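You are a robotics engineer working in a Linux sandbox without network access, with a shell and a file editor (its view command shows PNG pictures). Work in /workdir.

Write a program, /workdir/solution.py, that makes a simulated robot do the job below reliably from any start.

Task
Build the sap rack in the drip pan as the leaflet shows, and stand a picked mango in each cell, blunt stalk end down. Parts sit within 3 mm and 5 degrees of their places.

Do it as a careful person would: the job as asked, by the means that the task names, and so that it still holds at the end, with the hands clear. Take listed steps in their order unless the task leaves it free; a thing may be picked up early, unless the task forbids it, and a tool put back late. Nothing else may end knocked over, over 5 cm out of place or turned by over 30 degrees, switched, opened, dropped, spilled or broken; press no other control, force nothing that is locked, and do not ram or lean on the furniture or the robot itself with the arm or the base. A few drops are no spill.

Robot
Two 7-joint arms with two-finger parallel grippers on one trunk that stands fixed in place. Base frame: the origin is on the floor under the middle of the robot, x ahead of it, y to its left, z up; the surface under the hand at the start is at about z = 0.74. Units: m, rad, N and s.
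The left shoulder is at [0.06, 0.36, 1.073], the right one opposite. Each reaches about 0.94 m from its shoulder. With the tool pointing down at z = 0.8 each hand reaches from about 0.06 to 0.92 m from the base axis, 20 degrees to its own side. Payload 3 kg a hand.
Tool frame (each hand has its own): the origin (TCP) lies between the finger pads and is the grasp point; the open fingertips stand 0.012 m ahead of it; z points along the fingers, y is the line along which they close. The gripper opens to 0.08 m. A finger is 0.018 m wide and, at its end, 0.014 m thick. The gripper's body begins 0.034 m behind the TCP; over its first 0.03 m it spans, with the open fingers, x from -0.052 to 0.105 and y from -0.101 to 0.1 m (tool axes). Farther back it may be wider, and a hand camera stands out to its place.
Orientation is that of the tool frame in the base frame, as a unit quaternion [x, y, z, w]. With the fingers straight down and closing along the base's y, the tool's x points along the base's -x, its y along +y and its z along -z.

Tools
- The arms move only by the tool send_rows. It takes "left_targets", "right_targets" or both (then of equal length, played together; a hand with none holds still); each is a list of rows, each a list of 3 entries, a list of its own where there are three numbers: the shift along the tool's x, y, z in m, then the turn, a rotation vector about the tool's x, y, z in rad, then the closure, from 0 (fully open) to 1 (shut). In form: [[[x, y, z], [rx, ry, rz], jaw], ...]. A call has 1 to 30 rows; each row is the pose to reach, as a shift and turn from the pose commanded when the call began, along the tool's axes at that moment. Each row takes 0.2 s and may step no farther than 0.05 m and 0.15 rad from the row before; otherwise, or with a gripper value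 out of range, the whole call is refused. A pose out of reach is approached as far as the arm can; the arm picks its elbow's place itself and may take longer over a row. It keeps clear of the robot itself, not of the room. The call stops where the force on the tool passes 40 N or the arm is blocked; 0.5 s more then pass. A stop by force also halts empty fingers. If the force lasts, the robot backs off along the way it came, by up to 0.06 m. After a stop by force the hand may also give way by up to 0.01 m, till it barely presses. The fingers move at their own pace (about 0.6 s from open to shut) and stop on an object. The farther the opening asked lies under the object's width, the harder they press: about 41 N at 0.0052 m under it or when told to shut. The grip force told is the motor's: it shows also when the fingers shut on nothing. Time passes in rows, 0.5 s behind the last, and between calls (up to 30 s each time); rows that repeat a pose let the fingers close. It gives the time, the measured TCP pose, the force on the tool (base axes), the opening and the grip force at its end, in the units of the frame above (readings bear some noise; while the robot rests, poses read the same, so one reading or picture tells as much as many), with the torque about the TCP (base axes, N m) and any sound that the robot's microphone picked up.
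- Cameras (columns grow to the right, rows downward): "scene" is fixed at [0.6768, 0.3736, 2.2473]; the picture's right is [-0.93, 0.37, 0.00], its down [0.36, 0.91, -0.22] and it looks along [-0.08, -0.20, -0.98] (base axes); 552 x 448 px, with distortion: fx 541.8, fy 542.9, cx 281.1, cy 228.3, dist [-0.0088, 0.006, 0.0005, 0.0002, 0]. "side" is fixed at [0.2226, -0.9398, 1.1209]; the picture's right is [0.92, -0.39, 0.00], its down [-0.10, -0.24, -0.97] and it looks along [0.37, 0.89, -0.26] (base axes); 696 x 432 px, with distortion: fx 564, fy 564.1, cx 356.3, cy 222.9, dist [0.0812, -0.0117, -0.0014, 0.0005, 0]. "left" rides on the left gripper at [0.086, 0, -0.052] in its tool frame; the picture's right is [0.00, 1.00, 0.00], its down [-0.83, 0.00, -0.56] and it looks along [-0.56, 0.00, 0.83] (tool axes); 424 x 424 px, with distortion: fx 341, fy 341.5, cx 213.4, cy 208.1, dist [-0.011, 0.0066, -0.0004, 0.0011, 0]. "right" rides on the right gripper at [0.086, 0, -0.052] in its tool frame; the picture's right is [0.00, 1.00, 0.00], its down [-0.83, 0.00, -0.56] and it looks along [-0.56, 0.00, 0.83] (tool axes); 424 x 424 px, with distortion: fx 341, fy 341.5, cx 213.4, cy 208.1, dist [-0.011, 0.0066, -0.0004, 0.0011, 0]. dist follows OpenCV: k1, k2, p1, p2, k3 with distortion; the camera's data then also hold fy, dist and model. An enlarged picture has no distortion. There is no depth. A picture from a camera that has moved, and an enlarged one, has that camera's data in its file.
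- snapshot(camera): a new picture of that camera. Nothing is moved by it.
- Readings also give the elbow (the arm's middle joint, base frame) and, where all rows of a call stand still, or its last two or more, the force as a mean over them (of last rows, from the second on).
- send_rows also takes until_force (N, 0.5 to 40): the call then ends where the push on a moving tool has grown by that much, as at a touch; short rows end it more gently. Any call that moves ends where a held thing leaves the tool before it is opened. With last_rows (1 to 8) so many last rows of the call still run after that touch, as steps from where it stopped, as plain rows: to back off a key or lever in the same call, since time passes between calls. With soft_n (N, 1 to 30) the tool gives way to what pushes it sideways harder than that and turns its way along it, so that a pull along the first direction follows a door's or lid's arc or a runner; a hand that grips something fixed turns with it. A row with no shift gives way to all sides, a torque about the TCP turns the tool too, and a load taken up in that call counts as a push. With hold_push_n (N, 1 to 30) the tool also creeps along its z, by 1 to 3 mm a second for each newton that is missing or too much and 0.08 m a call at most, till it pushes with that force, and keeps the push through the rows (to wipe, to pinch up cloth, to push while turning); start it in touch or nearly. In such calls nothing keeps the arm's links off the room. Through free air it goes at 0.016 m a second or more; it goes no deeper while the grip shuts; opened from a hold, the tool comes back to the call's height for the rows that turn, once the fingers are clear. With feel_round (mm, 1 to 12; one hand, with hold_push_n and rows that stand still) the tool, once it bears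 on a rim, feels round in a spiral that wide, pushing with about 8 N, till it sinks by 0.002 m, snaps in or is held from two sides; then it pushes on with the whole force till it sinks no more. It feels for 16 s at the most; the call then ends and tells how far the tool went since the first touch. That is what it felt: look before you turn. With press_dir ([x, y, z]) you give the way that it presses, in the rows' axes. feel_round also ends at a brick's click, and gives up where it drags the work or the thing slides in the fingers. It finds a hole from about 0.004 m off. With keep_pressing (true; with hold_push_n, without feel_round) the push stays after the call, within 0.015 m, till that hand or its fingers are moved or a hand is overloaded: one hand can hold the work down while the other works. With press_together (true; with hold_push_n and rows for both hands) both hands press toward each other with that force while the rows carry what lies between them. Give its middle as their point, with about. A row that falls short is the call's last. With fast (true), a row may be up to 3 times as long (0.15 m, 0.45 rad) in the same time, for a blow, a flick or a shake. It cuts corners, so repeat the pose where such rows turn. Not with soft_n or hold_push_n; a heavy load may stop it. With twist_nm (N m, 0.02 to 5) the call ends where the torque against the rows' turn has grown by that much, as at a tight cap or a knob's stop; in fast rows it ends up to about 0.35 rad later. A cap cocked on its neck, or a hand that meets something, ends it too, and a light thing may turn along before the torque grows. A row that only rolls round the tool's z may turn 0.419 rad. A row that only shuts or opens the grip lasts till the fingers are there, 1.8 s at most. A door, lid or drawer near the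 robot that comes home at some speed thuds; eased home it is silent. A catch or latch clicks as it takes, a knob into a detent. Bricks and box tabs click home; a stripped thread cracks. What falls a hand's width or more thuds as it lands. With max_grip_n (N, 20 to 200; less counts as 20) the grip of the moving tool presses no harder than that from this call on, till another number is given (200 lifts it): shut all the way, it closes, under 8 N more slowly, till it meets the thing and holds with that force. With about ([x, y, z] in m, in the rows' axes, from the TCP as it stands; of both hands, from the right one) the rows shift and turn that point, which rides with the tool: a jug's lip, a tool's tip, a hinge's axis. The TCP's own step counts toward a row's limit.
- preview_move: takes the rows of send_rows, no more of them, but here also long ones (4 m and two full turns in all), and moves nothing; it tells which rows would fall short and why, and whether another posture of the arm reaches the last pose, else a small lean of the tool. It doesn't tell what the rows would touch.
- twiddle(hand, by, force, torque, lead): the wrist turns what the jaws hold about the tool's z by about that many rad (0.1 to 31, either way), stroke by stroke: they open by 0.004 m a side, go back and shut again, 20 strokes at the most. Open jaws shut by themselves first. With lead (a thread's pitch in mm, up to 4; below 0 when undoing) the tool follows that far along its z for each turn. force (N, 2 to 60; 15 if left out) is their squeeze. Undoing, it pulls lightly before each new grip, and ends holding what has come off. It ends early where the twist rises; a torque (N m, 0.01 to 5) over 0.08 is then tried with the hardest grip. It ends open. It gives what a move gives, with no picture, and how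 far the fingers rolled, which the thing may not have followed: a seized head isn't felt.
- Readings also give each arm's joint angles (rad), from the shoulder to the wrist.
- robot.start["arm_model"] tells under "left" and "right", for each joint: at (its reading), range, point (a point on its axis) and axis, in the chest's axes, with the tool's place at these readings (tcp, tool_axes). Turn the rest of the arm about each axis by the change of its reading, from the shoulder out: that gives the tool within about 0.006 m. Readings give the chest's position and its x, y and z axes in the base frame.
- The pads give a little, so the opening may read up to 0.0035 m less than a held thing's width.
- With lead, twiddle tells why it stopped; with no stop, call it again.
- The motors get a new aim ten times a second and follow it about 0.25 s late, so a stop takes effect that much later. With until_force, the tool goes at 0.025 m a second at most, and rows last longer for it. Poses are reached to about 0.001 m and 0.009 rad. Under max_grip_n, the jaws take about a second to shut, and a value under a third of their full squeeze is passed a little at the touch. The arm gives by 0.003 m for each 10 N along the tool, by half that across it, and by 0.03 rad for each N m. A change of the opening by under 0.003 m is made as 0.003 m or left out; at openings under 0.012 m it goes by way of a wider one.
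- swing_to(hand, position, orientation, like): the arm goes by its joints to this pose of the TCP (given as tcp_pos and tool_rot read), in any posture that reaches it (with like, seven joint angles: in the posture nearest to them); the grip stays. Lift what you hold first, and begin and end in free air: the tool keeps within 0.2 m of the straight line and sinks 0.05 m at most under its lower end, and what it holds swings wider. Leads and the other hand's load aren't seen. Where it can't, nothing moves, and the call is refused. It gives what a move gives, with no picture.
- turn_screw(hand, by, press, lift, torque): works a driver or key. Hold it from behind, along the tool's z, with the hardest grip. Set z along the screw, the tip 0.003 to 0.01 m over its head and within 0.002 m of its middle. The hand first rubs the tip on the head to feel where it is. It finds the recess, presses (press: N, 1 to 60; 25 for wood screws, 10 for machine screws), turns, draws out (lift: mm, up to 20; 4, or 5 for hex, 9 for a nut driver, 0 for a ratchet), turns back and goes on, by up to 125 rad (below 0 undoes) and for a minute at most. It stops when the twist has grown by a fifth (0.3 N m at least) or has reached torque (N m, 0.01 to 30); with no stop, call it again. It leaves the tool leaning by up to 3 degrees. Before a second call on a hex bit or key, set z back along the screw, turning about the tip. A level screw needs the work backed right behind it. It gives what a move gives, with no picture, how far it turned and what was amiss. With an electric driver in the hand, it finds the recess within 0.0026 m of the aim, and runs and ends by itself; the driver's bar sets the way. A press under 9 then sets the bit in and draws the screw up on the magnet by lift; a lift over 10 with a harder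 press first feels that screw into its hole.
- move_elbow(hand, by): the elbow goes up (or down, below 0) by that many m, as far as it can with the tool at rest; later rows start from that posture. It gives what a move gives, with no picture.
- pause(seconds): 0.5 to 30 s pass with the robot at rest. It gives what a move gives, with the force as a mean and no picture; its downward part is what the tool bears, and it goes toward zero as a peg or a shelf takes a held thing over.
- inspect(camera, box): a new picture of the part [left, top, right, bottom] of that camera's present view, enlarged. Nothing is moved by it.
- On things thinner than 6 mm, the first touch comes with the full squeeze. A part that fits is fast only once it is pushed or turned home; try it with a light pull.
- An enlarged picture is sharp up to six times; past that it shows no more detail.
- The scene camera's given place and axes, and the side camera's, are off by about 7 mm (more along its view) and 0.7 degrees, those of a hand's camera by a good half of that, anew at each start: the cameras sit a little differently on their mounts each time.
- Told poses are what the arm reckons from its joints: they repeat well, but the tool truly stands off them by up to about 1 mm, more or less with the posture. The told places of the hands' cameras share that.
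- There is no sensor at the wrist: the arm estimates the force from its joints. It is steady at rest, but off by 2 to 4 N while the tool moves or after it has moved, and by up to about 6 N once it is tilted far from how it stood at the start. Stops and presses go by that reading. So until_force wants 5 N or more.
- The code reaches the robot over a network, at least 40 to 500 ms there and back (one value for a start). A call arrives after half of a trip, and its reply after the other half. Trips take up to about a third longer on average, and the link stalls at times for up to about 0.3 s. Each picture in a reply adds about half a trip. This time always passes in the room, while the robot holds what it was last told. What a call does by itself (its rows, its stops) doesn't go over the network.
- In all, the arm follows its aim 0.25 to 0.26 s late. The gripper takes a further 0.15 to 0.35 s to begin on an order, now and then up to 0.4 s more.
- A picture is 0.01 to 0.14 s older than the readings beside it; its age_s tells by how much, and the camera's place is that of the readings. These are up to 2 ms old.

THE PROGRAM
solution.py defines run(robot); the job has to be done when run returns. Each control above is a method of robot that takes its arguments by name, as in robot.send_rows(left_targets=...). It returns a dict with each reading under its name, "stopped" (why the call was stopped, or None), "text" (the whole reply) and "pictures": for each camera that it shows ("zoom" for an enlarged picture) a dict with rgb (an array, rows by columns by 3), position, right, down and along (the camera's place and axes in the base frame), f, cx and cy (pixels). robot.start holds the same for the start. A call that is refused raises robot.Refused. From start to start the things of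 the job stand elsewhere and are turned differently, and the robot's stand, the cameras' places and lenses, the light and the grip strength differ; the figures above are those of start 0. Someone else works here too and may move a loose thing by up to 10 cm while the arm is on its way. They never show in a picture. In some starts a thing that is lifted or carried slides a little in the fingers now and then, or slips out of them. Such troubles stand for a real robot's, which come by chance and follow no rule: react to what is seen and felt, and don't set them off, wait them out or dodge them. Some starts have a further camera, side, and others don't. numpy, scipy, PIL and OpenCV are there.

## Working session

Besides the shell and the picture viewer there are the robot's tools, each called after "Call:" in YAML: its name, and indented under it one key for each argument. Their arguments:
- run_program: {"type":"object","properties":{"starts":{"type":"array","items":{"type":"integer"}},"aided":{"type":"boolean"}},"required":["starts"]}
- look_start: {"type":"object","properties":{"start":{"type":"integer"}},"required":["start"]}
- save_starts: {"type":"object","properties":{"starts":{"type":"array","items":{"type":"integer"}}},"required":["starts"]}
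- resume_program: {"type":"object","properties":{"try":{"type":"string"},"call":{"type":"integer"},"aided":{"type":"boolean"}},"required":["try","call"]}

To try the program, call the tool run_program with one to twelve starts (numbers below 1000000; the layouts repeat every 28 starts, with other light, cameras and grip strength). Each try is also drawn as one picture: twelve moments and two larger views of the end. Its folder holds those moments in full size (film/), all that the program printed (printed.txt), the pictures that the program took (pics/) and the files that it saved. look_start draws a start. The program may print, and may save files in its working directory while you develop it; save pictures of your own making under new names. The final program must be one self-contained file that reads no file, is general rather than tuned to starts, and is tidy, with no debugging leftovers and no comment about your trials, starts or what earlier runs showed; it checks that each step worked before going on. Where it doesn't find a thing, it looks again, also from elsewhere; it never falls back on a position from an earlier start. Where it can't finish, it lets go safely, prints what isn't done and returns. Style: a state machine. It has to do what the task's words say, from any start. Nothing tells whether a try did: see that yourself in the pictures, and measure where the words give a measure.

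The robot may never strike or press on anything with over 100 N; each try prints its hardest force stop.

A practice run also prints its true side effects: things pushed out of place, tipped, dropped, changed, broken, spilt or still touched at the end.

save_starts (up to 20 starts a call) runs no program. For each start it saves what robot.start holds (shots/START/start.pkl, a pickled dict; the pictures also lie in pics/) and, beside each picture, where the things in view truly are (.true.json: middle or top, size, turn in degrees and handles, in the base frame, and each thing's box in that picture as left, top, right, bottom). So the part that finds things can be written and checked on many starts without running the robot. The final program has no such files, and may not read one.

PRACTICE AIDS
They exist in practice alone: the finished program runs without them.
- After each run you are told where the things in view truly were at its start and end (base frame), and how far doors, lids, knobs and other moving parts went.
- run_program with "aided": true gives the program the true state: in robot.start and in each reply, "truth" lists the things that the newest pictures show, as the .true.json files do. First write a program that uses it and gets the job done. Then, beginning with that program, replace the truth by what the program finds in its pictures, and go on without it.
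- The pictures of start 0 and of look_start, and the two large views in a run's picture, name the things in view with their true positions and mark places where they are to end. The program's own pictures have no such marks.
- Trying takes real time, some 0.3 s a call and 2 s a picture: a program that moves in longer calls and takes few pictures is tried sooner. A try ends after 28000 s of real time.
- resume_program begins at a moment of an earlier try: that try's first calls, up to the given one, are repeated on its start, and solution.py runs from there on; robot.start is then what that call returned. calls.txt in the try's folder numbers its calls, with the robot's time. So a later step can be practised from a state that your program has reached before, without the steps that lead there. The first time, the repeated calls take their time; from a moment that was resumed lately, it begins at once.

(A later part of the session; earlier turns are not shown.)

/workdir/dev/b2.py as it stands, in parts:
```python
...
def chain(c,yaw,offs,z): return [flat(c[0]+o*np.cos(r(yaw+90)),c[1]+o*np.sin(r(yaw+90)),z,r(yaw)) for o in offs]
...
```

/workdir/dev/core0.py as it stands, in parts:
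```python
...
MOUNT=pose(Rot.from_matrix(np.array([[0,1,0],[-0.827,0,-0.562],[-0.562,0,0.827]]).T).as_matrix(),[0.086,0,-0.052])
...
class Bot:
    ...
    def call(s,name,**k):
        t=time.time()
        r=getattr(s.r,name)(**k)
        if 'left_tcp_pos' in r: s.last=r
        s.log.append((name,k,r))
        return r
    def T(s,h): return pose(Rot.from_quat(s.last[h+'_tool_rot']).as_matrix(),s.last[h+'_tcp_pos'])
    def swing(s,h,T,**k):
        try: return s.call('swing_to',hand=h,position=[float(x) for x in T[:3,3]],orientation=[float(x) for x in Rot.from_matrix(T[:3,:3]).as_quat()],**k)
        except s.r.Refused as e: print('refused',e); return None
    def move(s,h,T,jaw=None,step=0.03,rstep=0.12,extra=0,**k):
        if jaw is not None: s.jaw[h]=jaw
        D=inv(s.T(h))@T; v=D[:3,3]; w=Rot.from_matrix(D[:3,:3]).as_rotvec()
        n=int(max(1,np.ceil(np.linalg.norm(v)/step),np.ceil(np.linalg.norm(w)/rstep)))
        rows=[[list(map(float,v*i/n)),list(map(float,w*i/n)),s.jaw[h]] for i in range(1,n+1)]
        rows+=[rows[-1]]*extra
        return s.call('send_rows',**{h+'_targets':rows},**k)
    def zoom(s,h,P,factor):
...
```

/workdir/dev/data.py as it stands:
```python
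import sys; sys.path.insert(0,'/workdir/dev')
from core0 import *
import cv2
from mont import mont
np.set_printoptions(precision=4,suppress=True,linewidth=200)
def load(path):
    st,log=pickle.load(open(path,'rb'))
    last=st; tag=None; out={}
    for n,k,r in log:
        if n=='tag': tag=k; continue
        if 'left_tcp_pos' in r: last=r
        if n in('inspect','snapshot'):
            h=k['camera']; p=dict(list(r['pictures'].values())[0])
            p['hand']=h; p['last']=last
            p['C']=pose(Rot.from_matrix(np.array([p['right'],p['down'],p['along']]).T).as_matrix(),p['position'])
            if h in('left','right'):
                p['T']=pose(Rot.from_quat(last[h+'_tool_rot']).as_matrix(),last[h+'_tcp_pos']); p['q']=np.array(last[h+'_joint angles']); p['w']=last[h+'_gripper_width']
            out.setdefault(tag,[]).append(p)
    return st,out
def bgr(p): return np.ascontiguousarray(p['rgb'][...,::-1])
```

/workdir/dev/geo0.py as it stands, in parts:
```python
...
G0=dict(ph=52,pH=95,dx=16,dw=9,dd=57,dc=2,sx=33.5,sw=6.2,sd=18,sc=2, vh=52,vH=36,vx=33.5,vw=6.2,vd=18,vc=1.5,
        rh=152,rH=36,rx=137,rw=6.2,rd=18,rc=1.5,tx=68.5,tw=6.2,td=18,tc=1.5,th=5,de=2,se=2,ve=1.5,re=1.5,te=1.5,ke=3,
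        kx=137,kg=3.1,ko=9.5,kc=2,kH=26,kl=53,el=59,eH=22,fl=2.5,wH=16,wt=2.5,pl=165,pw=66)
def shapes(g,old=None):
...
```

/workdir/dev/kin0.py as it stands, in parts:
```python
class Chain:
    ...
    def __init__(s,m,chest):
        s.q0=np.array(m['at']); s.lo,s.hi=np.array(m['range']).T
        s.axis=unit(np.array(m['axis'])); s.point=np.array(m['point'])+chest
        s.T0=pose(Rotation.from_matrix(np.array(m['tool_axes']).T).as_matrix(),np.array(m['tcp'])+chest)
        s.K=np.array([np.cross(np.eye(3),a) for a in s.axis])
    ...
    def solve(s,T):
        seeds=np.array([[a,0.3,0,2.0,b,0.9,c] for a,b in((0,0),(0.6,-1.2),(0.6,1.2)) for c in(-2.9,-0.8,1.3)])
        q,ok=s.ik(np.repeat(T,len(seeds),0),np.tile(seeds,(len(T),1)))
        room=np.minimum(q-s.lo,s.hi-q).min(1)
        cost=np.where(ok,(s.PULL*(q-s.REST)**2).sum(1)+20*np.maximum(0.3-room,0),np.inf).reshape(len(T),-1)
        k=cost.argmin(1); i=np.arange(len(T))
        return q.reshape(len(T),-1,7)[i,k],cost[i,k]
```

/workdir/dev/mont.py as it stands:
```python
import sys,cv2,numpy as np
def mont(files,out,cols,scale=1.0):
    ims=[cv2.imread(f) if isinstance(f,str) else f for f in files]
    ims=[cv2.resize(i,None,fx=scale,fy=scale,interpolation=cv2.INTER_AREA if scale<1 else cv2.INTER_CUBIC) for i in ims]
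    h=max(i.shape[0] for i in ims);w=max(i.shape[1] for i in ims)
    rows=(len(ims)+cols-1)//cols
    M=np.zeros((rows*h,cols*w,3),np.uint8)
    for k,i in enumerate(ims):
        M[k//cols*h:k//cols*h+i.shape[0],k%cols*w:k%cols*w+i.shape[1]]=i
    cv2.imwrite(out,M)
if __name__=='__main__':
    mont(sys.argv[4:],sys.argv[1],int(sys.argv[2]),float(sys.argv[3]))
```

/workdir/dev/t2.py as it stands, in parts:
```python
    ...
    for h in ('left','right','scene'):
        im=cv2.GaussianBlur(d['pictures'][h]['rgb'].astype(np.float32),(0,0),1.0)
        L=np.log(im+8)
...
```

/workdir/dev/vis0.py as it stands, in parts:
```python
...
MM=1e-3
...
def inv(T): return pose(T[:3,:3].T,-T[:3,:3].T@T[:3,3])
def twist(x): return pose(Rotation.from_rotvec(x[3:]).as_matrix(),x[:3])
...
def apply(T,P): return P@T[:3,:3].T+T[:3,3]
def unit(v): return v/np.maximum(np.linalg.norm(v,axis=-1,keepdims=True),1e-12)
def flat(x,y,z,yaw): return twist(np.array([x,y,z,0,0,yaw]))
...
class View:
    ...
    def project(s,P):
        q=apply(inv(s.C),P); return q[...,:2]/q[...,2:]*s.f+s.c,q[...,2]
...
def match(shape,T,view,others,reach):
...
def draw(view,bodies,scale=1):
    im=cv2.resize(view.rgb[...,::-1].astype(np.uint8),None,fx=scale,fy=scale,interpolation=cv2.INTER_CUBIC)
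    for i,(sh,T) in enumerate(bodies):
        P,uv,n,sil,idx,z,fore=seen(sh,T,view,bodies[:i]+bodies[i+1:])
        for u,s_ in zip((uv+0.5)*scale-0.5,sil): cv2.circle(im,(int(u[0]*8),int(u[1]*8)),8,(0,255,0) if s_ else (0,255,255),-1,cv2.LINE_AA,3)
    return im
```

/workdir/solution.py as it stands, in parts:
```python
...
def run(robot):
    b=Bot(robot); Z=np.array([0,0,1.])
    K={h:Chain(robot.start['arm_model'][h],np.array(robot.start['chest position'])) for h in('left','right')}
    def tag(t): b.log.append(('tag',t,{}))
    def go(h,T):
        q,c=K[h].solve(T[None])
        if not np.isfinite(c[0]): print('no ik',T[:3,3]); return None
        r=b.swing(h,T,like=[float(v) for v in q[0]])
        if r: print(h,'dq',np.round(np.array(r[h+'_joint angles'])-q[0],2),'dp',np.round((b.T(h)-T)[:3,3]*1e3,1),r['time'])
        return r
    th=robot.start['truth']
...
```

View /workdir/dev/m.png

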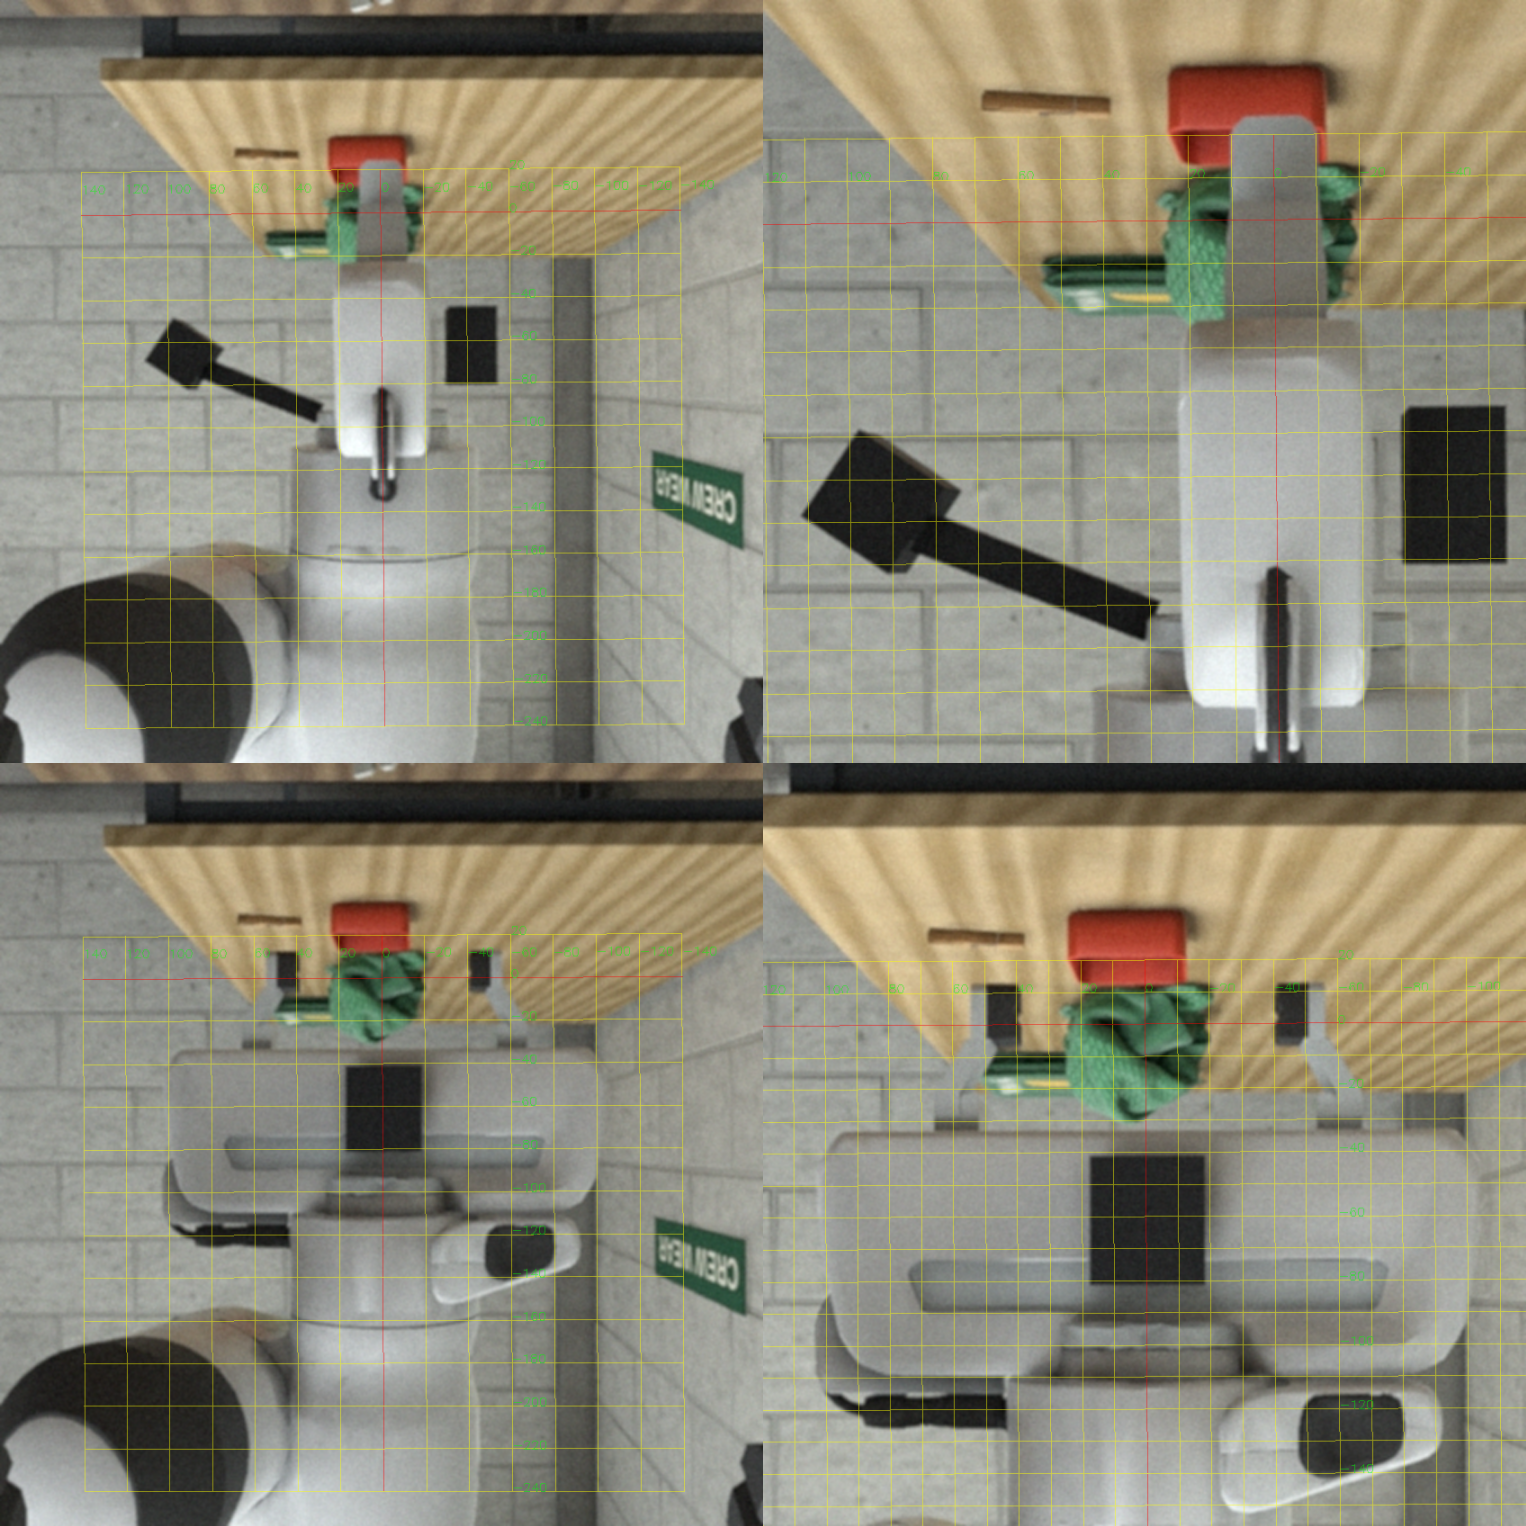

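```bash
cd /workdir
cat > dev/b4.py <<'E'
from data import *
from geo0 import *
g=dict(G0); g.update(dx=17,dw=9,dd=60,sx=34.5,sw=6,vx=34.5,vw=6,vc=2,ve=2,rx=138,rw=6,rc=2,re=2,tx=69,tw=6,tc=2,te=2)
S=shapes(g); out={}
def jac(v,W,n):
    Ci=inv(v.C); q=apply(Ci,W); a=np.c_[n*v.f/q[:,2:],-(n*q[:,:2]).sum(1)*v.f/q[:,2]**2]
    return a@Ci[:3,:3]
def JT(T,W,gw):
    P=apply(inv(T),W); gl=gw@T[:3,:3]; return np.c_[gl,np.cross(P,gl)]
for s in range(5):
    st,D=load(f'runs/005_start{s}/log.pkl')
    for h in('left','right'):
        names={'side rail':'rail'} if h=='left' else {'cell divider':'div','end plate':'plate'}
        items=[(S[names[t['name']]],flat(*t['centre'][:2],0.748,np.radians(t['yaw']))) for t in st['truth'] if t['name'] in names]
        pics=D[h+'_roll']; V=[View(p,p['C'],(0,0)) for p in pics]
        for v in V: v.c=v.c-0.3
        nb=len(items); x=np.zeros(6*(nb+1+len(V)))
        sig=np.r_[np.tile([1e-3,1e-3,2e-4,0.01,0.001,0.01],nb),[4e-3]*3+[0.01]*3,np.tile([3e-4]*3+[0.001]*3,len(V))]
        for reach in (5,4,3,2,2,1,1,.7,.7):
            X=x.reshape(-1,6); B=[(sh,T@twist(X[i])) for i,(sh,T) in enumerate(items)]; M=MOUNT@twist(X[nb])
            H=np.diag(1/sig**2); b=x/sig**2
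            for k,(v,p) in enumerate(zip(V,pics)):
                Tk=p['T']@twist(X[nb+1+k]); v.C=Tk@M
                for i,(sh,T) in enumerate(B):
                    m=match(sh,T,v,B[:i]+B[i+1:],reach*MM)
                    if not m: continue
                    W=apply(T,m['P']); gw=jac(v,W,m['n']); J=np.zeros((len(W),len(x)))
                    J[:,6*i:6*i+6]=JT(T,W,gw); J[:,6*nb:6*nb+6]=-JT(v.C,W,gw); J[:,6*(nb+1+k):6*(nb+2+k)]=-JT(Tk,W,gw)
                    r=-m['off']; w=m['w']/(1+(r/np.maximum(reach*MM*v.f/m['z']*0.5,0.6))**2)**2
                    H+=J.T@(J*w[:,None]); b=b+J.T@(w*r)
            x=x-np.linalg.solve(H,b)
        X=x.reshape(-1,6); out[s,h]=twist(X[nb])
        print(s,h,(X[nb]*1e3).round(1),'sd',(np.sqrt(np.diag(np.linalg.inv(H)))[6*nb:6*nb+6]*1e3).round(1),'st',np.sqrt((X[nb+1:]**2).mean(0)*1e6).round(2),np.median(abs(r)).round(2))
pickle.dump(out,open('dev/mounts.pkl','wb'))
E
python3 dev/b4.py
```

```text
0 left [ 1.4 -0.9 -7.7  0.5 -1.8  1.5] sd [0.6 0.5 0.3 1.5 2.2 2.5] st [0.1  0.08 0.13 0.17 0.32 0.8 ] 0.31
0 right [-0.  -0.2 -0.5  5.8  1.2  2. ] sd [0.4 0.2 0.2 0.8 1.6 1.9] st [0.16 0.1  0.09 0.27 0.28 0.54] 0.18
1 left [-2.7  0.1 -9.5  4.4 -1.2 -3.6] sd [0.6 0.4 0.3 1.3 2.1 2.5] st [0.06 0.06 0.03 0.19 0.33 0.87] 0.09
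1 right [-3.2 -3.4  3.7  5.4  1.3 -2.9] sd [0.4 0.2 0.2 0.8 1.6 1.9] st [0.16 0.1  0.18 0.32 0.36 0.56] 0.17
2 left [-0.   1.2  0.9 -4.2  2.7 -4. ] sd [0.5 0.4 0.2 1.3 2.1 2.5] st [0.1  0.14 0.06 0.27 0.36 1.14] 0.14
2 right [-0.9 -1.4 -3.2  1.   8.7 -6.4] sd [0.4 0.2 0.2 0.8 1.7 2.1] st [0.12 0.1  0.1  0.28 0.41 0.51] 0.12
3 left [ 1.5  3.8 -7.3  3.7  1.6  2.4] sd [0.5 0.4 0.3 1.4 2.1 2.5] st [0.05 0.09 0.05 0.34 0.13 0.78] 0.28
3 right [-2.   0.8  6.3  6.7  5.2 -3.3] sd [0.3 0.2 0.2 0.8 1.6 2.1] st [0.15 0.09 0.21 0.24 0.55 0.63] 0.14
4 left [-0.3  2.1 -5.  -3.4  2.8  3. ] sd [0.5 0.4 0.2 1.1 2.1 2.5] st [0.15 0.16 0.07 0.55 0.43 0.48] 0.06
4 right [-1.9 -1.2 -0.5  3.3 -4.2 -2.8] sd [0.4 0.2 0.2 0.7 1.5 1.9] st [0.15 0.07 0.11 0.09 0.53 0.29] 0.09
```

```bash
cd /workdir; cat > dev/b5.py <<'E'
from data import *
from vis0 import *
from scipy.optimize import least_squares
ref=pickle.load(open('dev/mounts.pkl','rb')); F=pickle.load(open('dev/fing0.pkl','rb'))
Vx=np.array([F[-1],F[1]]); Vx[:,6]=Vx[:,6]*[0,1,0]+[8.5,0,8]; Vx[:,7]=Vx[:,7]*[0,1,0]+[8.8,0,-6]
Vx[:,1]=Vx[:,1]*[0,1,0]+[7.5,0,10.2];Vx[:,0]=Vx[:,0]*[0,1,0]+[7.9,0,9.8]
# edge: a,b, from,to fraction, outward dir, colour
E=[(0,1,.1,.8,(1,0,1),'dark'),(0,2,.15,.9,(0,1,0),'dark'),(2,3,.25,.75,None,'dark'),(2,4,.2,.9,(0,1,0),'dark'),(4,5,.12,.85,(-1,0,-1),'dark'),(6,7,.2,.9,(0,1,0),'any')]
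N=10
class Fing:
    def __init__(s,Vx,w,col):
        s.colour=col; s.blocks=np.zeros((0,3,2)); P=[];t=[];o=[];s.e=[]
        for k,sg in enumerate((-1,1)):
            for j,(a,b,f0,f1,out,c) in enumerate(E):
                if c!=col: continue
                A,B=Vx[k,a],Vx[k,b]
                for f in np.linspace(f0,f1,N):
                    P.append((A+f*(B-A))*MM+[0,sg*w/2,0]); t.append(unit(B-A)); o.append(np.array(out or (0,0,0))*[1,sg,1]); s.e.append(j)
        s.P,s.t,s.o=np.array(P),np.array(t),np.array(o,float); s.e=np.array(s.e)
    def outline(s,eye): return s.P,s.t,s.o,s.o.any(1),np.arange(len(s.P))
keys=list(ref); data={}
for s,h in keys:
    st,D=load(f'runs/005_start{s}/log.pkl'); data[s,h]=[(View(p,MOUNT,(0,0)),p['w']) for p in D[h+'_fingers']]
    for v,w in data[s,h]: v.c=v.c-0.3
def matches(Vx,key,M,reach):
    ms=[]
    for v,w in data[key]:
        v.C=MOUNT@M
        for col in('dark','any'):
            m=match(Fing(Vx,w,col),np.eye(4),v,[],reach*MM)
            if m: ms.append((v,w,col,m))
    return ms
def resid(Fs,M,ms):
    o=[]
    for v,w,col,m in ms:
        v.C=MOUNT@M; o.append(((v.project(Fs[w,col].P[m['idx']])[0]-m['u'])*m['n']).sum(1)*np.sqrt(m['w']))
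    return np.concatenate(o)
ws={w for k in keys for v,w in data[k]}; print(ws)
mk=lambda Vx:{(w,c):Fing(Vx,w,c) for w in ws for c in('dark','any')}
x=np.zeros(48+6*len(keys)); V0=Vx.copy(); sd=np.array([.4e-3,.3e-3,.25e-3,1e-3,1.8e-3,2.2e-3])
for reach in (1.2,.8,.4,.25):
    Ms=[ref[k]@twist(x[48+6*i:54+6*i]*sd) for i,k in enumerate(keys)]
    MS=[matches(V0+x[:48].reshape(V0.shape),k,M,reach) for k,M in zip(keys,Ms)]
    def f(x):
        Fs=mk(V0+x[:48].reshape(V0.shape))
        return np.concatenate([resid(Fs,ref[k]@twist(x[48+6*i:54+6*i]*sd),MS[i]) for i,k in enumerate(keys)]+[x[:48]*0.5,x[48:]*0.7])
    r=least_squares(f,x,loss='cauchy',f_scale=max(reach*2,.7),max_nfev=6,diff_step=None); x=r.x; print(reach,np.median(abs(r.fun)),np.percentile(abs(r.fun),90))
Vx=V0+x[:48].reshape(V0.shape); print(Vx.round(2).tolist()); pickle.dump(Vx,open('dev/fing1.pkl','wb'))
Fs=mk(Vx); ims=[]
for i,k in enumerate(keys):
    o=[]
    for sel in (lambda w:True,lambda w:w>0.05):
        ms=[m for m in MS[i] if sel(m[1])]
        r=least_squares(lambda y: resid(Fs,ref[k]@twist(y*1e-3),ms),np.zeros(6),loss='cauchy',f_scale=.5); o.append(r.x.round(1))
    print(k,*o,np.median(abs(r.fun)).round(2))
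    if i<4:
        for v,w in data[k][:2]: v.C=MOUNT@ref[k]@twist(o[0]*1e-3); ims.append(draw(v,[(Fs[w,c],np.eye(4)) for c in('dark','any')]))
mont(ims,'dev/m.png',4,0.8)
E
time python3 dev/b5.py
```

```text
{0.08, 0.0799, 0.0048, 0.0053, 0.0043, 0.0801, 0.0057, 0.005, 0.0049}
1.2 0.3591766836493746 1.8177845796253256
0.8 0.31813606406936035 1.7008775573881119
0.4 0.26691485187907715 1.5859663312330008
0.25 0.23873813476228908 1.3233045039232518
[[[8.7, -9.57, 9.19], [8.49, -0.34, 9.16], [8.64, -9.46, -5.3], [9.31, -0.02, -6.93], [-7.41, -7.65, -6.92], [-8.92, -0.29, -5.95], [8.59, -14.46, 7.99], [8.46, -14.53, -6.0]], [[8.72, 9.38, 9.17], [5.19, 0.44, 11.79], [8.7, 9.29, -5.3], [9.08, -0.39, -6.77], [-7.34, 7.43, -6.96], [-8.39, -0.11, -6.21], [8.58, 14.33, 8.01], [8.7, 14.31, -6.0]]]
(0, 'left') [-0.2  0.3 -0.7  5.2 -0.6 -0.2] [-0.   0.3 -0.7  5.5 -1.6  0.6] 0.22
(0, 'right') [-0.3 -0.2 -0.3 -2.7  0.7  1.4] [-0.9  0.2 -0.4  1.7  5.2 -1.1] 0.25
(1, 'left') [ 0.1  0.5 -0.7  5.9 -0.6  1.1] [ 0.2  0.4 -0.6  5.1 -1.3  1.5] 0.16
(1, 'right') [-0.5  0.1  0.2  0.4  1.9 -0.5] [-1.   0.2  0.2  1.4  5.5 -2.2] 0.21
(2, 'left') [ 0.1 -0.2  0.2  1.   0.8 -0. ] [ 0.2 -0.1  0.1  2.   0.6  0.1] 0.17
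(2, 'right') [ 0.5  0.3 -0.2  1.7 -2.9  3. ] [-0.2  0.5 -0.3  3.5  1.6  0.5] 0.25
(3, 'left') [ 0.1 -0.2  0.  -0.  -1.7 -0.2] [ 0.4  0.1 -0.1  2.7 -3.7  0.6] 0.19
(3, 'right') [-0.3  0.1  0.1 -1.2  0.5  0.6] [ 0.   0.3  0.   1.  -1.6  1.8] 0.2
(4, 'left') [ 0.1  0.1  0.   1.1 -0.8  1.6] [ 0.3  0.3 -0.1  3.1 -1.9  2.2] 0.16
(4, 'right') [ 0.3 -0.1  0.3 -3.5 -1.8  2. ] [ 0.2  0.1  0.2 -0.8 -1.3  1.8] 0.22
real	0m26.765s
user	0m28.851s
sys	0m0.328s
```

View /workdir/dev/m.png

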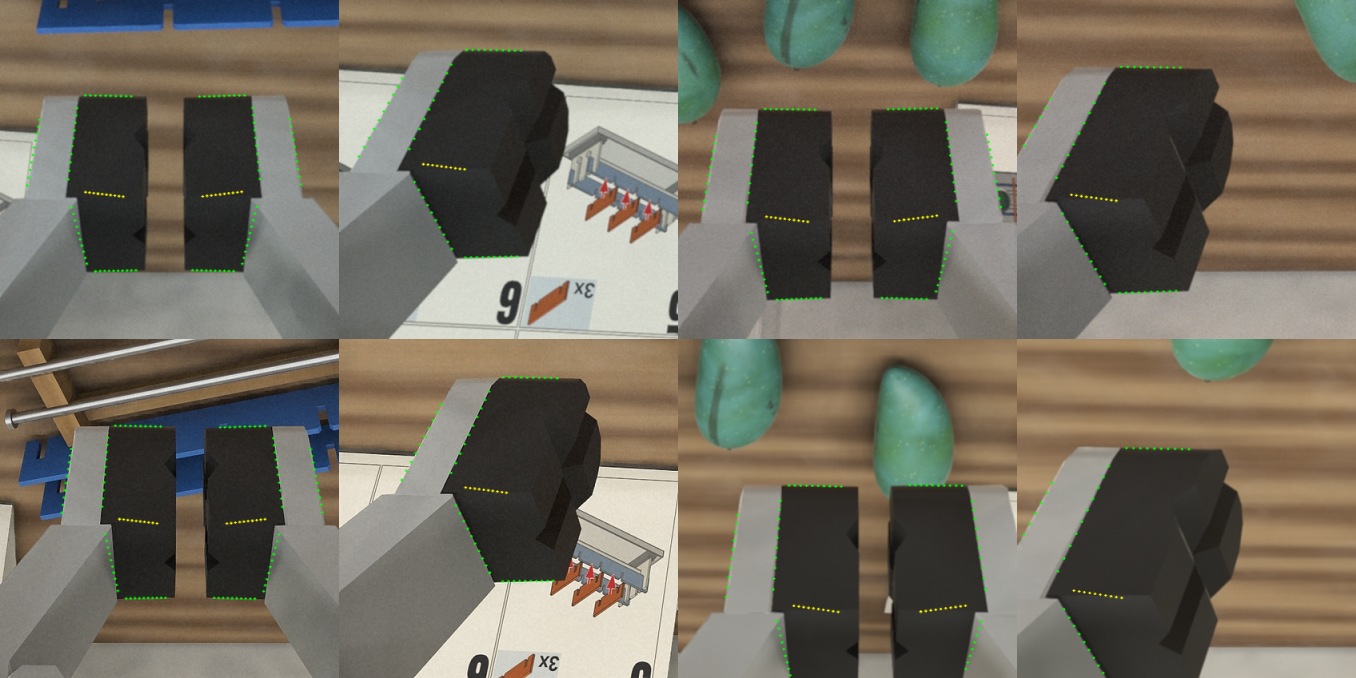

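```bash
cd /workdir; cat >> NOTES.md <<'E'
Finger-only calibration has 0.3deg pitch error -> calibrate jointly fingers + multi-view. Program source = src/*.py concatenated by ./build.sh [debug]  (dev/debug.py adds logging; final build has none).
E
mkdir -p src; cat > src/a_head.py <<'E'
"""Build the sap rack in the drip pan and stand a mango in each cell, stalk end down.

The hand cameras measure everything by fitting edge models of the parts to their
pictures. A state machine (Job) takes the parts in the leaflet's order: end plates,
bearer rods, side rails, dividers, mangoes.

Lengths are in metres, except in the drawings of the parts, which are in millimetres.
A pose is a 4 x 4 matrix.
"""
from dataclasses import dataclass
from enum import Enum, auto
from itertools import product

import cv2
import numpy as np
from scipy.interpolate import CubicSpline
from scipy.spatial.transform import Rotation

MM = 1e-3
DEG = np.pi / 180
TABLE = 0.74
UP = np.array([0.0, 0.0, 1.0])


# ---------------------------------------------------------------- poses

def pose(rotation=np.eye(3), position=(0, 0, 0)):
    result = np.eye(4)
    result[:3, :3], result[:3, 3] = rotation, position
    return result


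def shift(x=0.0, y=0.0, z=0.0):
    return pose(position=(x, y, z))


def turn(x=0.0, y=0.0, z=0.0):
    return pose(Rotation.from_rotvec([x, y, z]).as_matrix())


def level(x, y, z, yaw):
    return shift(x, y, z) @ turn(z=yaw)


def inverse(frame):
    return pose(frame[:3, :3].T, -frame[:3, :3].T @ frame[:3, 3])


def from_vector(vector):
    """The pose of a shift and a rotation vector."""
    return shift(*vector[:3]) @ turn(*vector[3:])


def to_vector(frame):
    return np.r_[frame[:3, 3], Rotation.from_matrix(frame[:3, :3]).as_rotvec()]


def gap(first, second):
    """Distance and angle between two poses."""
    vector = to_vector(inverse(first) @ second)
    return np.linalg.norm(vector[:3]), np.linalg.norm(vector[3:])


def apply(frame, points):
    return np.asarray(points) @ frame[:3, :3].T + frame[:3, 3]


def heading(frame):
    return np.arctan2(frame[1, 0], frame[0, 0])


def unit(vectors):
    return vectors / np.maximum(np.linalg.norm(vectors, axis=-1, keepdims=True), 1e-12)


def ramp(values, zero, one):
    return np.clip((values - zero) / (one - zero), 0, 1)


def grid(*axes):
    return np.array(list(product(*axes)), float)


def span(half, step):
    return np.arange(-round(half / step), round(half / step) + 1) * step


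POINT_DOWN = turn(y=np.pi)
HALF_TURN = turn(z=np.pi)


E
cat > src/b_shapes.py <<'E'
# ---------------------------------------------------------------- drawings of the parts

class Shape:
    """Points on the edges of a one-coloured thing, and the blocks that hide what is behind it.

    A sample is a point, the edge's direction and the normals on both its sides. One
    without a direction lies on a smooth surface and shows only on the outline.
    """

    def __init__(self, colour, samples, blocks=()):
        samples = np.array(samples, float).reshape(-1, 4, 3)
        self.colour = colour
        self.points, self.along = samples[:, 0] * MM, samples[:, 1]
        self.normals = samples[:, 2:]
        self.smooth = ~self.along.any(axis=1)
        self.blocks = np.array(blocks, float).reshape(-1, 3, 2) * MM

    def facing(self, eye):
        """Points, directions, outward normals and outline flags of the edges turned to the eye."""
        sight = unit(eye - self.points)
        front = np.einsum("nkj,nj->nk", self.normals, sight) > 0
        outline = front[:, 0] != front[:, 1]
        keep = outline | (front[:, 0] & ~self.smooth)
        outward = self.normals[keep].sum(axis=1)
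        along = np.where(self.smooth[keep, None], unit(np.cross(outward, sight[keep])),
                         self.along[keep])
        return self.points[keep], along, outward, outline[keep]


def edge(start, end, first, second):
    start, end = np.array(start, float), np.array(end, float)
    count = int(np.clip(round(np.linalg.norm(end - start) / 2.5), 1, 50))
    return [(start + (end - start) * (i + 0.5) / count, unit(end - start), first, second)
            for i in range(count)]


def prism(profile, near, far):
    """Edge samples of an anticlockwise x-z profile drawn out along y."""
    corners = np.array(profile, float)
    sides = unit(np.roll(corners, -1, axis=0) - corners)
    normals = [(dz, 0, -dx) for dx, dz in sides]
    samples = []
    for i, ((x, z), (x2, z2)) in enumerate(zip(corners, np.roll(corners, -1, axis=0))):
        samples += edge((x, near, z), (x2, near, z2), normals[i], (0, -1, 0))
        samples += edge((x, far, z), (x2, far, z2), normals[i], (0, 1, 0))
        if sides[i - 1, 0] * sides[i, 1] > sides[i - 1, 1] * sides[i, 0]:
            samples += edge((x, near, z), (x, far, z), normals[i], normals[i - 1])
    return samples


def block_edges(x0, x1, y0, y1, z0, z1):
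    return prism([(x0, z0), (x1, z0), (x1, z1), (x0, z1)], y0, y1)


def lathe(stations, radii, centres=0.0, flatness=1.0, around=32):
    """Smooth samples of a body of elliptic sections along x."""
    angle = np.linspace(0, 2 * np.pi, around, endpoint=False)
    stations, radii, centres = (np.broadcast_to(v, np.shape(stations))[:, None]
                                for v in (stations, radii, centres))
    skin = np.stack([stations + 0 * angle, centres + radii * np.cos(angle),
                     flatness * radii * np.sin(angle)], axis=-1)
    normal = unit(np.cross(np.roll(skin, -1, 1) - np.roll(skin, 1, 1), np.gradient(skin, axis=0)))
    pairs = [(skin, np.roll(skin, 1, 1), normal, np.roll(normal, 1, 1)),
             (skin[1:], skin[:-1], normal[1:], normal[:-1])]
    return [sample for a, b, first, second in pairs
            for sample in np.stack([(a + b) / 2, 0 * a, first, second], axis=2).reshape(-1, 4, 3)]


def slotted(colour, half, height, top=(), bottom=()):
    """A 5 mm plate with chamfered slots (place, width, depth); the origin is under its middle."""
    profile, cuts = [(-half, 0)], []
    for x, width, depth in sorted(bottom):
        a, b = x - width / 2, x + width / 2
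        profile += [(a - 2, 0), (a, 2), (a, depth), (b, depth), (b, 2), (b + 2, 0)]
        cuts.append((a, b, depth, height))
    profile += [(half, 0), (half, height)]
    for x, width, depth in sorted(top, reverse=True):
        a, b, foot = x - width / 2, x + width / 2, height - depth
        profile += [(b + 2, height), (b, height - 2), (b, foot),
                    (a, foot), (a, height - 2), (a - 2, height)]
        cuts.append((a, b, 0, foot))
    profile.append((-half, height))
    blocks, x = [], -half
    for a, b, z0, z1 in sorted(cuts):
        blocks += [(x, a, -2.5, 2.5, 0, height), (a, b, -2.5, 2.5, z0, z1)]
        x = b
    blocks.append((x, half, -2.5, 2.5, 0, height))
    return Shape(colour, prism(profile, -2.5, 2.5), blocks)


def rod_shape():
    samples = lathe(np.linspace(-140, 140, 57), 4, around=24)
    for side in (-1, 1):
        samples += lathe(np.array([143.5, 145.5])[::side] * side, 7, around=24)
        for x, face in ((142.5, -1), (146.5, 1)):
            for angle in np.linspace(0, 2 * np.pi, 36, endpoint=False):
                c, s = np.cos(angle), np.sin(angle)
                samples.append(((side * x, 7 * c, 7 * s), (0, -s, c), (0, c, s), (side * face, 0, 0)))
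    return Shape("grey", samples, [(-146, 146, -2.9, 2.9, -2.9, 2.9),
                                   (-146.5, -142.5, -5, 5, -5, 5), (142.5, 146.5, -5, 5, -5, 5)])


def mango_sections(count):
    """Stations, half widths and centres along a mango; its x points to the stalk."""
    widths = [0, 6.1, 12.1, 17.6, 22.1, 25.4, 27.3, 28.1, 27.3, 24.0, 17.8, 9.5, 0]
    angle = np.linspace(0.04, np.pi - 0.04, count)
    stations = -59.1 * np.cos(angle)
    return (stations, CubicSpline(np.linspace(0, np.pi, len(widths)), widths)(angle),
            np.polyval([-1.62, 2.19, -6.03, 0, 0], stations / 55))


def mango_shape():
    return Shape("green", lathe(*mango_sections(48), flatness=0.862, around=40),
                 [(-48, 52, -16, 4, -8, 8), (-28, 42, -19, 15, -13, 13), (-8, 28, -24, 22, -9, 9)])


def pan_shapes():
    samples, blocks = [], []
    for x in (-138, 138):
        samples += prism([(x + 2.9, 3), (x + 10, 3), (x + 10, 26), (x + 4.9, 26), (x + 2.9, 24)], -53, 53)
        samples += prism([(x - 10, 3), (x - 2.9, 3), (x - 2.9, 24), (x - 4.9, 26), (x - 10, 26)], -53, 53)
        stops = [(x - 10, x + 10, 53, 58.7, 3, 21.5), (x - 10, x + 10, -58.7, -53, 3, 21.5)]
        samples += [sample for stop in stops for sample in block_edges(*stop)]
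        blocks += stops + [(x + 2.9, x + 10, -53, 53, 3, 26), (x - 10, x - 2.9, -53, 53, 3, 26)]
    sockets = Shape("dark", [s for s in samples if s[0][2] > 8], blocks)
    walls = [(-164.7, 164.7, 63.4, 65.8, 0, 16), (-164.7, 164.7, -65.8, -63.4, 0, 16),
             (162.3, 164.7, -65.8, 65.8, 0, 16), (-164.7, -162.3, -65.8, 65.8, 0, 16)]
    rim = [s for wall in walls for s in block_edges(*wall) if s[0][2] == 16]
    return [sockets, Shape("grey", rim, walls)]


def finger_shape(opening):
    """The black pads as the hand's camera sees them, in the tool frame."""
    to_camera = np.array([1, 0, -0.6])
    samples, blocks = [], []
    for side in (-1, 1):
        y = opening / MM / 2
        for start, end, outward in (((8.7, 8.5, 9.18), (8.55, 2.2, 9.16), (1, 0, 1)),
                                    ((-8, 6.6, -6.5), (-8, 1.2, -6.5), (-1, 0, -1)),
                                    ((8.7, 9.47, 7), (8.67, 9.38, -4), (0, 1, 0))):
            a, b = ((np.add(p, (0, y, 0))) * (1, side, 1) for p in (start, end))
            samples += [(a + (b - a) * f, unit(b - a), 9 * to_camera,
                         np.multiply(outward, (1, side, 1)) - 9 * to_camera)
                        for f in np.linspace(0, 1, 12)]
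        blocks += [(-9.5, 9.5, *sorted((side * y, side * (y + 15.5))), -7.5, 11.5),
                   (-11, 11, *sorted((side * (y + 7), side * (y + 27))), -36, -7)]
    return Shape("dark", samples), Shape("dark", [], blocks)


def slab(x0, x1, y0, y1, z0, z1, frame=np.eye(4), rounding=0.0):
    """An obstacle: the frame of its middle, its half sizes and a radius all round."""
    low, high = np.array([x0, y0, z0]) * MM, np.array([x1, y1, z1]) * MM
    return frame @ shift(*(low + high) / 2), (high - low) / 2, rounding * MM


def ball(x, y, z, radius):
    return slab(x, x, y, y, z, z, rounding=radius)


@dataclass(eq=False)
class Kind:
    """What is known of a sort of thing, in its own frame."""
    name: str
    pieces: list                # (shape, pose) for the cameras
    slabs: list                 # its bulk, for keeping clear of it
    seats: list = ()            # its places in the pan's frame
    entry: float = 0.0          # the height over its seat at which it first meets the rack
    grip_height: float = 0.0    # where the fingers take it
    thickness: float = 5 * MM

    @property
    def corners(self):
        return np.concatenate([apply(frame, grid(*[(-h - radius, h + radius) for h in half]))
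                               for frame, half, radius in self.slabs])

    @property
    def balls(self):
        """Centres and radii of balls that fill it."""
        rows = []
        for frame, half, radius in self.slabs:
            steps = [np.linspace(-h, h, int(2 * h / 0.025) + 2) if h > 0.008 else [0] for h in half]
            rows += [(*p, radius + half.min()) for p in apply(frame, grid(*steps))]
        return np.array(rows)


def whole(*shapes):
    return [(shape, np.eye(4)) for shape in shapes]


FLOOR = 3 * MM
RACK_TOP = FLOOR + 95 * MM
CELL = 69 * MM
LEAFLET_LEAN = turn(x=-36 * DEG)

PLATE = Kind("end plate",
             whole(slotted("pale", 52, 95, top=[(-34.5, 6, 18), (-17, 9, 60), (17, 9, 60), (34.5, 6, 18)])),
             [slab(-52, 52, -2.5, 2.5, 0, 95)],
             [level(x * CELL, 0, FLOOR, 90 * DEG) for x in (-2, 2)],
             entry=23 * MM, grip_height=82 * MM)
ROD = Kind("bearer rod", whole(rod_shape()), [slab(-142.5, 142.5, 0, 0, 0, 0, rounding=4)],
           [shift(0, y * MM, FLOOR + 39 * MM) for y in (-17, 17)],
           entry=62 * MM, grip_height=2.5 * MM, thickness=8 * MM)
RAIL = Kind("side rail",
            whole(slotted("blue", 152, 36, top=[(x, 6, 18) for x in (-69, 0, 69)],
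                          bottom=[(-138, 6, 18), (138, 6, 18)])),
            [slab(-152, 152, -2.5, 2.5, 0, 36)],
            [shift(0, y * CELL, RACK_TOP - 36 * MM) for y in (-0.5, 0.5)],
            entry=36 * MM, grip_height=26 * MM)
DIVIDER = Kind("cell divider", whole(slotted("orange", 52, 36, bottom=[(-34.5, 6, 18), (34.5, 6, 18)])),
               [slab(-52, 52, -2.5, 2.5, 0, 36)],
               [level(x * CELL, 0, RACK_TOP - 36 * MM, 90 * DEG) for x in (-1, 0, 1)],
               entry=36 * MM, grip_height=26 * MM)
MANGO = Kind("mango", whole(mango_shape()),
             [ball(-46, -6.5, 0, 13.5), ball(-31, -2.5, 0, 20), ball(-12, -0.5, 0, 24.5),
              ball(10, 0, 0, 27), ball(31, -1.5, 0, 26)],
             [shift(x * CELL, 0, FLOOR + 94 * MM) @ turn(y=90 * DEG) @ shift(y=2 * MM)
              for x in (-1.5, -0.5, 0.5, 1.5)],
             entry=68 * MM, thickness=50 * MM)
PAN = Kind("drip pan", whole(*pan_shapes()),
           [slab(-165, 165, -66, 66, 0, 16), slab(128, 148, -59, 59, 0, 26), slab(-148, -128, -59, 59, 0, 26)])
STAND = Kind("plate stand", [], [slab(-35, 35, -105, 105, 0, 20)])
REST = Kind("rail rest", [], [slab(-116, -100, -82, 82, 0, 22), slab(100, 116, -82, 82, 0, 22),
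                              slab(-116, 116, -20, 20, 0, 6)])
LEAFLET = Kind("leaflet",
               [(Shape("pale", [s for s in block_edges(-210, 210, 0, 1, 0, 328) if s[0][2] < 120]),
                 LEAFLET_LEAN)],
               [slab(-210, 210, 0, 200, 0, 328, LEAFLET_LEAN), slab(-1500, 1500, 215, 500, 0, 1500)])

PITCH = 42 * MM
STORES = {STAND: [(kind, shift(0, (i - 2) * PITCH, 8 * MM))
                  for i, kind in enumerate([PLATE] * 2 + [DIVIDER] * 3)],
          REST: [(kind, shift(0, (i - 1.5) * PITCH, 21 * MM if kind is ROD else 8 * MM))
                 for i, kind in enumerate([ROD] * 2 + [RAIL] * 2)]}
LEAFLET_ORDER = [PLATE, ROD, RAIL, DIVIDER, MANGO]


def lying_mango(x, y, yaw, flipped):
    return level(x, y, TABLE + 23.5 * MM, yaw) @ turn(y=-6.2 * DEG) @ turn(x=np.pi * flipped)


class Body:
    """A thing in the room. Its pose is told in the frame of its base: a body, an arm or none."""

    def __init__(self, kind, frame, base=None):
        self.kind, self.frame, self.base = kind, frame, base
        self.riders = []
        self.seat = None

    def rebase(self, base):
        place = self.pose
        if self.base is not None:
            self.base.riders.remove(self)
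        self.base = base
        if base is not None:
            base.riders.append(self)
        self.pose = place

    @property
    def pose(self):
        return self.frame if self.base is None else self.base.pose @ self.frame

    @pose.setter
    def pose(self, place):
        self.frame = place if self.base is None else inverse(self.base.pose) @ place

    def pieces(self, without=()):
        """Its shapes and those of the bodies that ride on it, in its own frame."""
        return self.kind.pieces + [(shape, rider.frame @ local) for rider in self.riders
                                   if rider not in without for shape, local in rider.kind.pieces]

    @property
    def corners(self):
        return np.concatenate([apply(body.pose, body.kind.corners) for body in [self] + self.riders])


E
cat > src/c_vision.py <<'E'
# ---------------------------------------------------------------- seeing

WOOD_CHROMA = np.array([0.18, -0.21])


def chroma(rgb):
    logs = np.log(rgb + 8)
    return logs[..., ::2] - logs[..., 1:2]


def colour_cast(pictures):
    """How far a camera's colours are off, judged by the wood that fills most of its pictures."""
    values = np.concatenate([chroma(cv2.blur(p["rgb"].astype(np.float32), (3, 3))).reshape(-1, 2)
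                             for p in pictures])
    warmth = values[:, 0] - values[:, 1]
    low, high = np.percentile(warmth, (45, 85))
    return np.median(values[(warmth > low) & (warmth < high)], axis=0) - WOOD_CHROMA


def lookup(image, pixels):
    """The image's values at an array of pixel places."""
    places = pixels.reshape(len(pixels), -1, 2).astype(np.float32)
    values = cv2.remap(image, places, None, cv2.INTER_LINEAR, borderMode=cv2.BORDER_REPLICATE)
    return values.reshape(pixels.shape[:-1] + image.shape[2:])


class View:
    """A picture of a hand's camera, with a map of the likelihood of each colour."""

    def __init__(self, picture, arm):
        self.arm, self.tool, self.opening = arm, arm.pose, arm.opening
        self.picture = picture
        self.focal = picture["f"]
        self.centre = np.array([picture["cx"], picture["cy"]]) - 0.3
        self.rgb = cv2.GaussianBlur(picture["rgb"].astype(np.float32), (0, 0), 0.8)
        self.nudge = np.eye(4)
        self.classify()

    def classify(self):
        red, blue = np.moveaxis(chroma(self.rgb) - self.arm.cast, -1, 0)
        warm, green, light = (red - blue) / 2, -(red + blue) / 2, self.rgb.mean(axis=2)
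        grey = ramp(warm, 0.15, 0.09) * ramp(warm, -0.2, -0.12) * ramp(green, 0.14, 0.08)
        maps = dict(orange=ramp(warm, 0.32, 0.44), green=ramp(green, 0.08, 0.17),
                    blue=ramp(warm, -0.1, -0.26) * ramp(green, 0.16, 0.08),
                    grey=grey, pale=grey * ramp(light, 50, 70), dark=grey * ramp(light, 80, 55))
        self.maps = {name: values.astype(np.float32) for name, values in maps.items()}

    @property
    def camera(self):
        return self.tool @ self.nudge @ self.arm.mount

    def place_of(self, body):
        """The body's pose at the time of this picture."""
        return self.tool @ self.nudge @ body.frame if body.base is self.arm else body.pose

    def project(self, points):
        """Pixels and depths."""
        local = apply(inverse(self.camera), points)
        depth = np.maximum(local[..., 2], 1e-3)
        return local[..., :2] / depth[..., None] * self.focal + self.centre, depth

    def holds(self, pixels):
        return ((pixels > 3) & (pixels < np.array(self.rgb.shape[1::-1]) - 4)).all(axis=-1)

    def screens(self, bodies):
        """The (pose, blocks) of all that can hide something in this picture."""
        found = [(self.tool @ self.nudge, finger_shape(self.opening)[1].blocks)]
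        for body in bodies:
            found += [(self.place_of(body) @ local, shape.blocks)
                      for shape, local in body.kind.pieces if len(shape.blocks)]
        return found

    def hidden(self, points, screens):
        covered = np.zeros(len(points), bool)
        for frame, blocks in screens:
            back = inverse(frame)
            start = apply(back, points)
            way = unit(apply(back, self.camera[:3, 3]) - start) + 1e-9
            bounds = np.stack([blocks[..., 0].min(axis=0), blocks[..., 1].max(axis=0)], axis=-1)
            near = np.flatnonzero(rays_hit(start, way, bounds[None]) & ~covered)
            covered[near] = rays_hit(start[near], way[near], blocks)
        return covered

    def edges(self, shape, frame, screens):
        """Visible samples: points, pixels, outward normals, outline flags, weights, pixels per m."""
        points, along, outward, outline = shape.facing(apply(inverse(frame), self.camera[:3, 3]))
        world = apply(frame, points)
        pixels, depth = self.project(world)
        along, outward = (self.project(apply(frame, points + 1e-4 * way))[0] - pixels
                          for way in (along, unit(outward)))
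        scale = self.focal / depth
        weight = np.minimum(np.linalg.norm(along, axis=1) / (1e-4 * scale), 1)
        normal = unit(along[:, ::-1] * (1, -1))
        normal[(normal * outward).sum(axis=1) < 0] *= -1
        keep = self.holds(pixels) & (depth > 0.02) & (weight > 0.15)
        keep[keep] = ~self.hidden(world[keep], screens)
        return [a[keep] for a in (world, pixels, normal, outline, weight, scale)]

    def match(self, shape, frame, screens, reach):
        """Look across each visible sample, about `reach` far, for an edge of the shape's colour."""
        points, pixels, normal, outline, weight, scale = self.edges(shape, frame, screens)
        if not len(points):
            return None
        spread = np.maximum(reach * scale, 1.5)
        steps = span(min(1.5 * spread.max(), 60) + 3, 1.0)
        line = pixels[:, None] + steps[:, None] * normal[:, None]
        sideways = normal[:, None, ::-1] * (1, -1)
        profile = sum(lookup(self.rgb, line + k * sideways) for k in (-1.5, 0, 1.5)) / 3
        slope = np.linalg.norm(np.gradient(profile, axis=1), axis=2)
        colour = lookup(self.maps[shape.colour], line)
        inside, outside = np.roll(colour, 2, axis=1), np.roll(colour, -2, axis=1)
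        evidence = np.where(outline[:, None], inside * (1 - 0.5 * outside), 0.7 * inside * outside)
        peak = (slope >= np.roll(slope, 1, 1)) & (slope > np.roll(slope, -1, 1)) & (slope > 2)
        peak[:, :2] = peak[:, -2:] = False
        merit = peak * slope / (slope + 10) * (0.1 + evidence)
        rows = np.arange(len(points))
        best = (merit * np.exp(-0.5 * (steps / spread[:, None]) ** 2)).argmax(axis=1)
        best = np.clip(best, 1, len(steps) - 2)
        before, at, after = (slope[rows, best + k] for k in (-1, 0, 1))
        fraction = 0.5 * (before - after) / np.minimum(before - 2 * at + after, -1e-6)
        miss = steps[best] + np.clip(fraction, -0.5, 0.5)
        tolerance = np.maximum(0.5 * reach * scale, 0.6)
        good = peak[rows, best] & (evidence[rows, best] > 0.25) & (abs(miss) < 2 * tolerance)
        camera = inverse(self.camera)
        local = apply(camera, points)
        pull = np.c_[normal, -(normal * local[:, :2]).sum(axis=1) / local[:, 2]] * scale[:, None]
        return Match(points, pull @ camera[:3, :3], miss,
                     merit[rows, best] * np.sqrt(weight) / (1 + (miss / tolerance) ** 2) ** 2,
                     weight[outline].sum(), weight[outline & good].sum())


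def rays_hit(start, way, blocks):
    enter = (blocks[None, :, :, 0] + 0.15 * MM - start[:, None]) / way[:, None]
    leave = (blocks[None, :, :, 1] - 0.15 * MM - start[:, None]) / way[:, None]
    first, last = np.minimum(enter, leave).max(axis=2), np.maximum(enter, leave).min(axis=2)
    return (last > np.maximum(first, 2.2 * MM)).any(axis=1)


@dataclass
class Match:
    points: np.ndarray
    pull: np.ndarray        # pixels across the edge for each metre that a point moves
    miss: np.ndarray        # pixels from the sample to the edge found
    weight: np.ndarray
    seen: float             # outline samples in view
    confirmed: float        # those of them that lie on an edge of the right colour

    def slopes(self, frame):
        """How the samples move across their edges with a small motion in this frame."""
        pull = self.pull @ frame[:3, :3]
        return np.c_[pull, np.cross(apply(inverse(frame), self.points), pull)]


def leeway(x, y, z, roll, pitch, yaw):
    """Standard deviations of a pose along its own axes, from millimetres and degrees."""
    return np.array([x * MM, y * MM, z * MM, roll * DEG, pitch * DEG, yaw * DEG])


ON_TABLE = leeway(10, 10, 0.4, 0.1, 0.1, 5)
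ARM_ERROR = leeway(0.2, 0.2, 0.2, 0.04, 0.04, 0.06)
MOUNT_ERROR = leeway(4, 4, 8, 0.5, 0.5, 0.5)
COARSE = (4, 3, 2, 1.2, 0.8, 0.6)
FINE = (1.5, 1, 0.7, 0.5)


def fit(free, views, scene, reaches=COARSE, calibrate=False):
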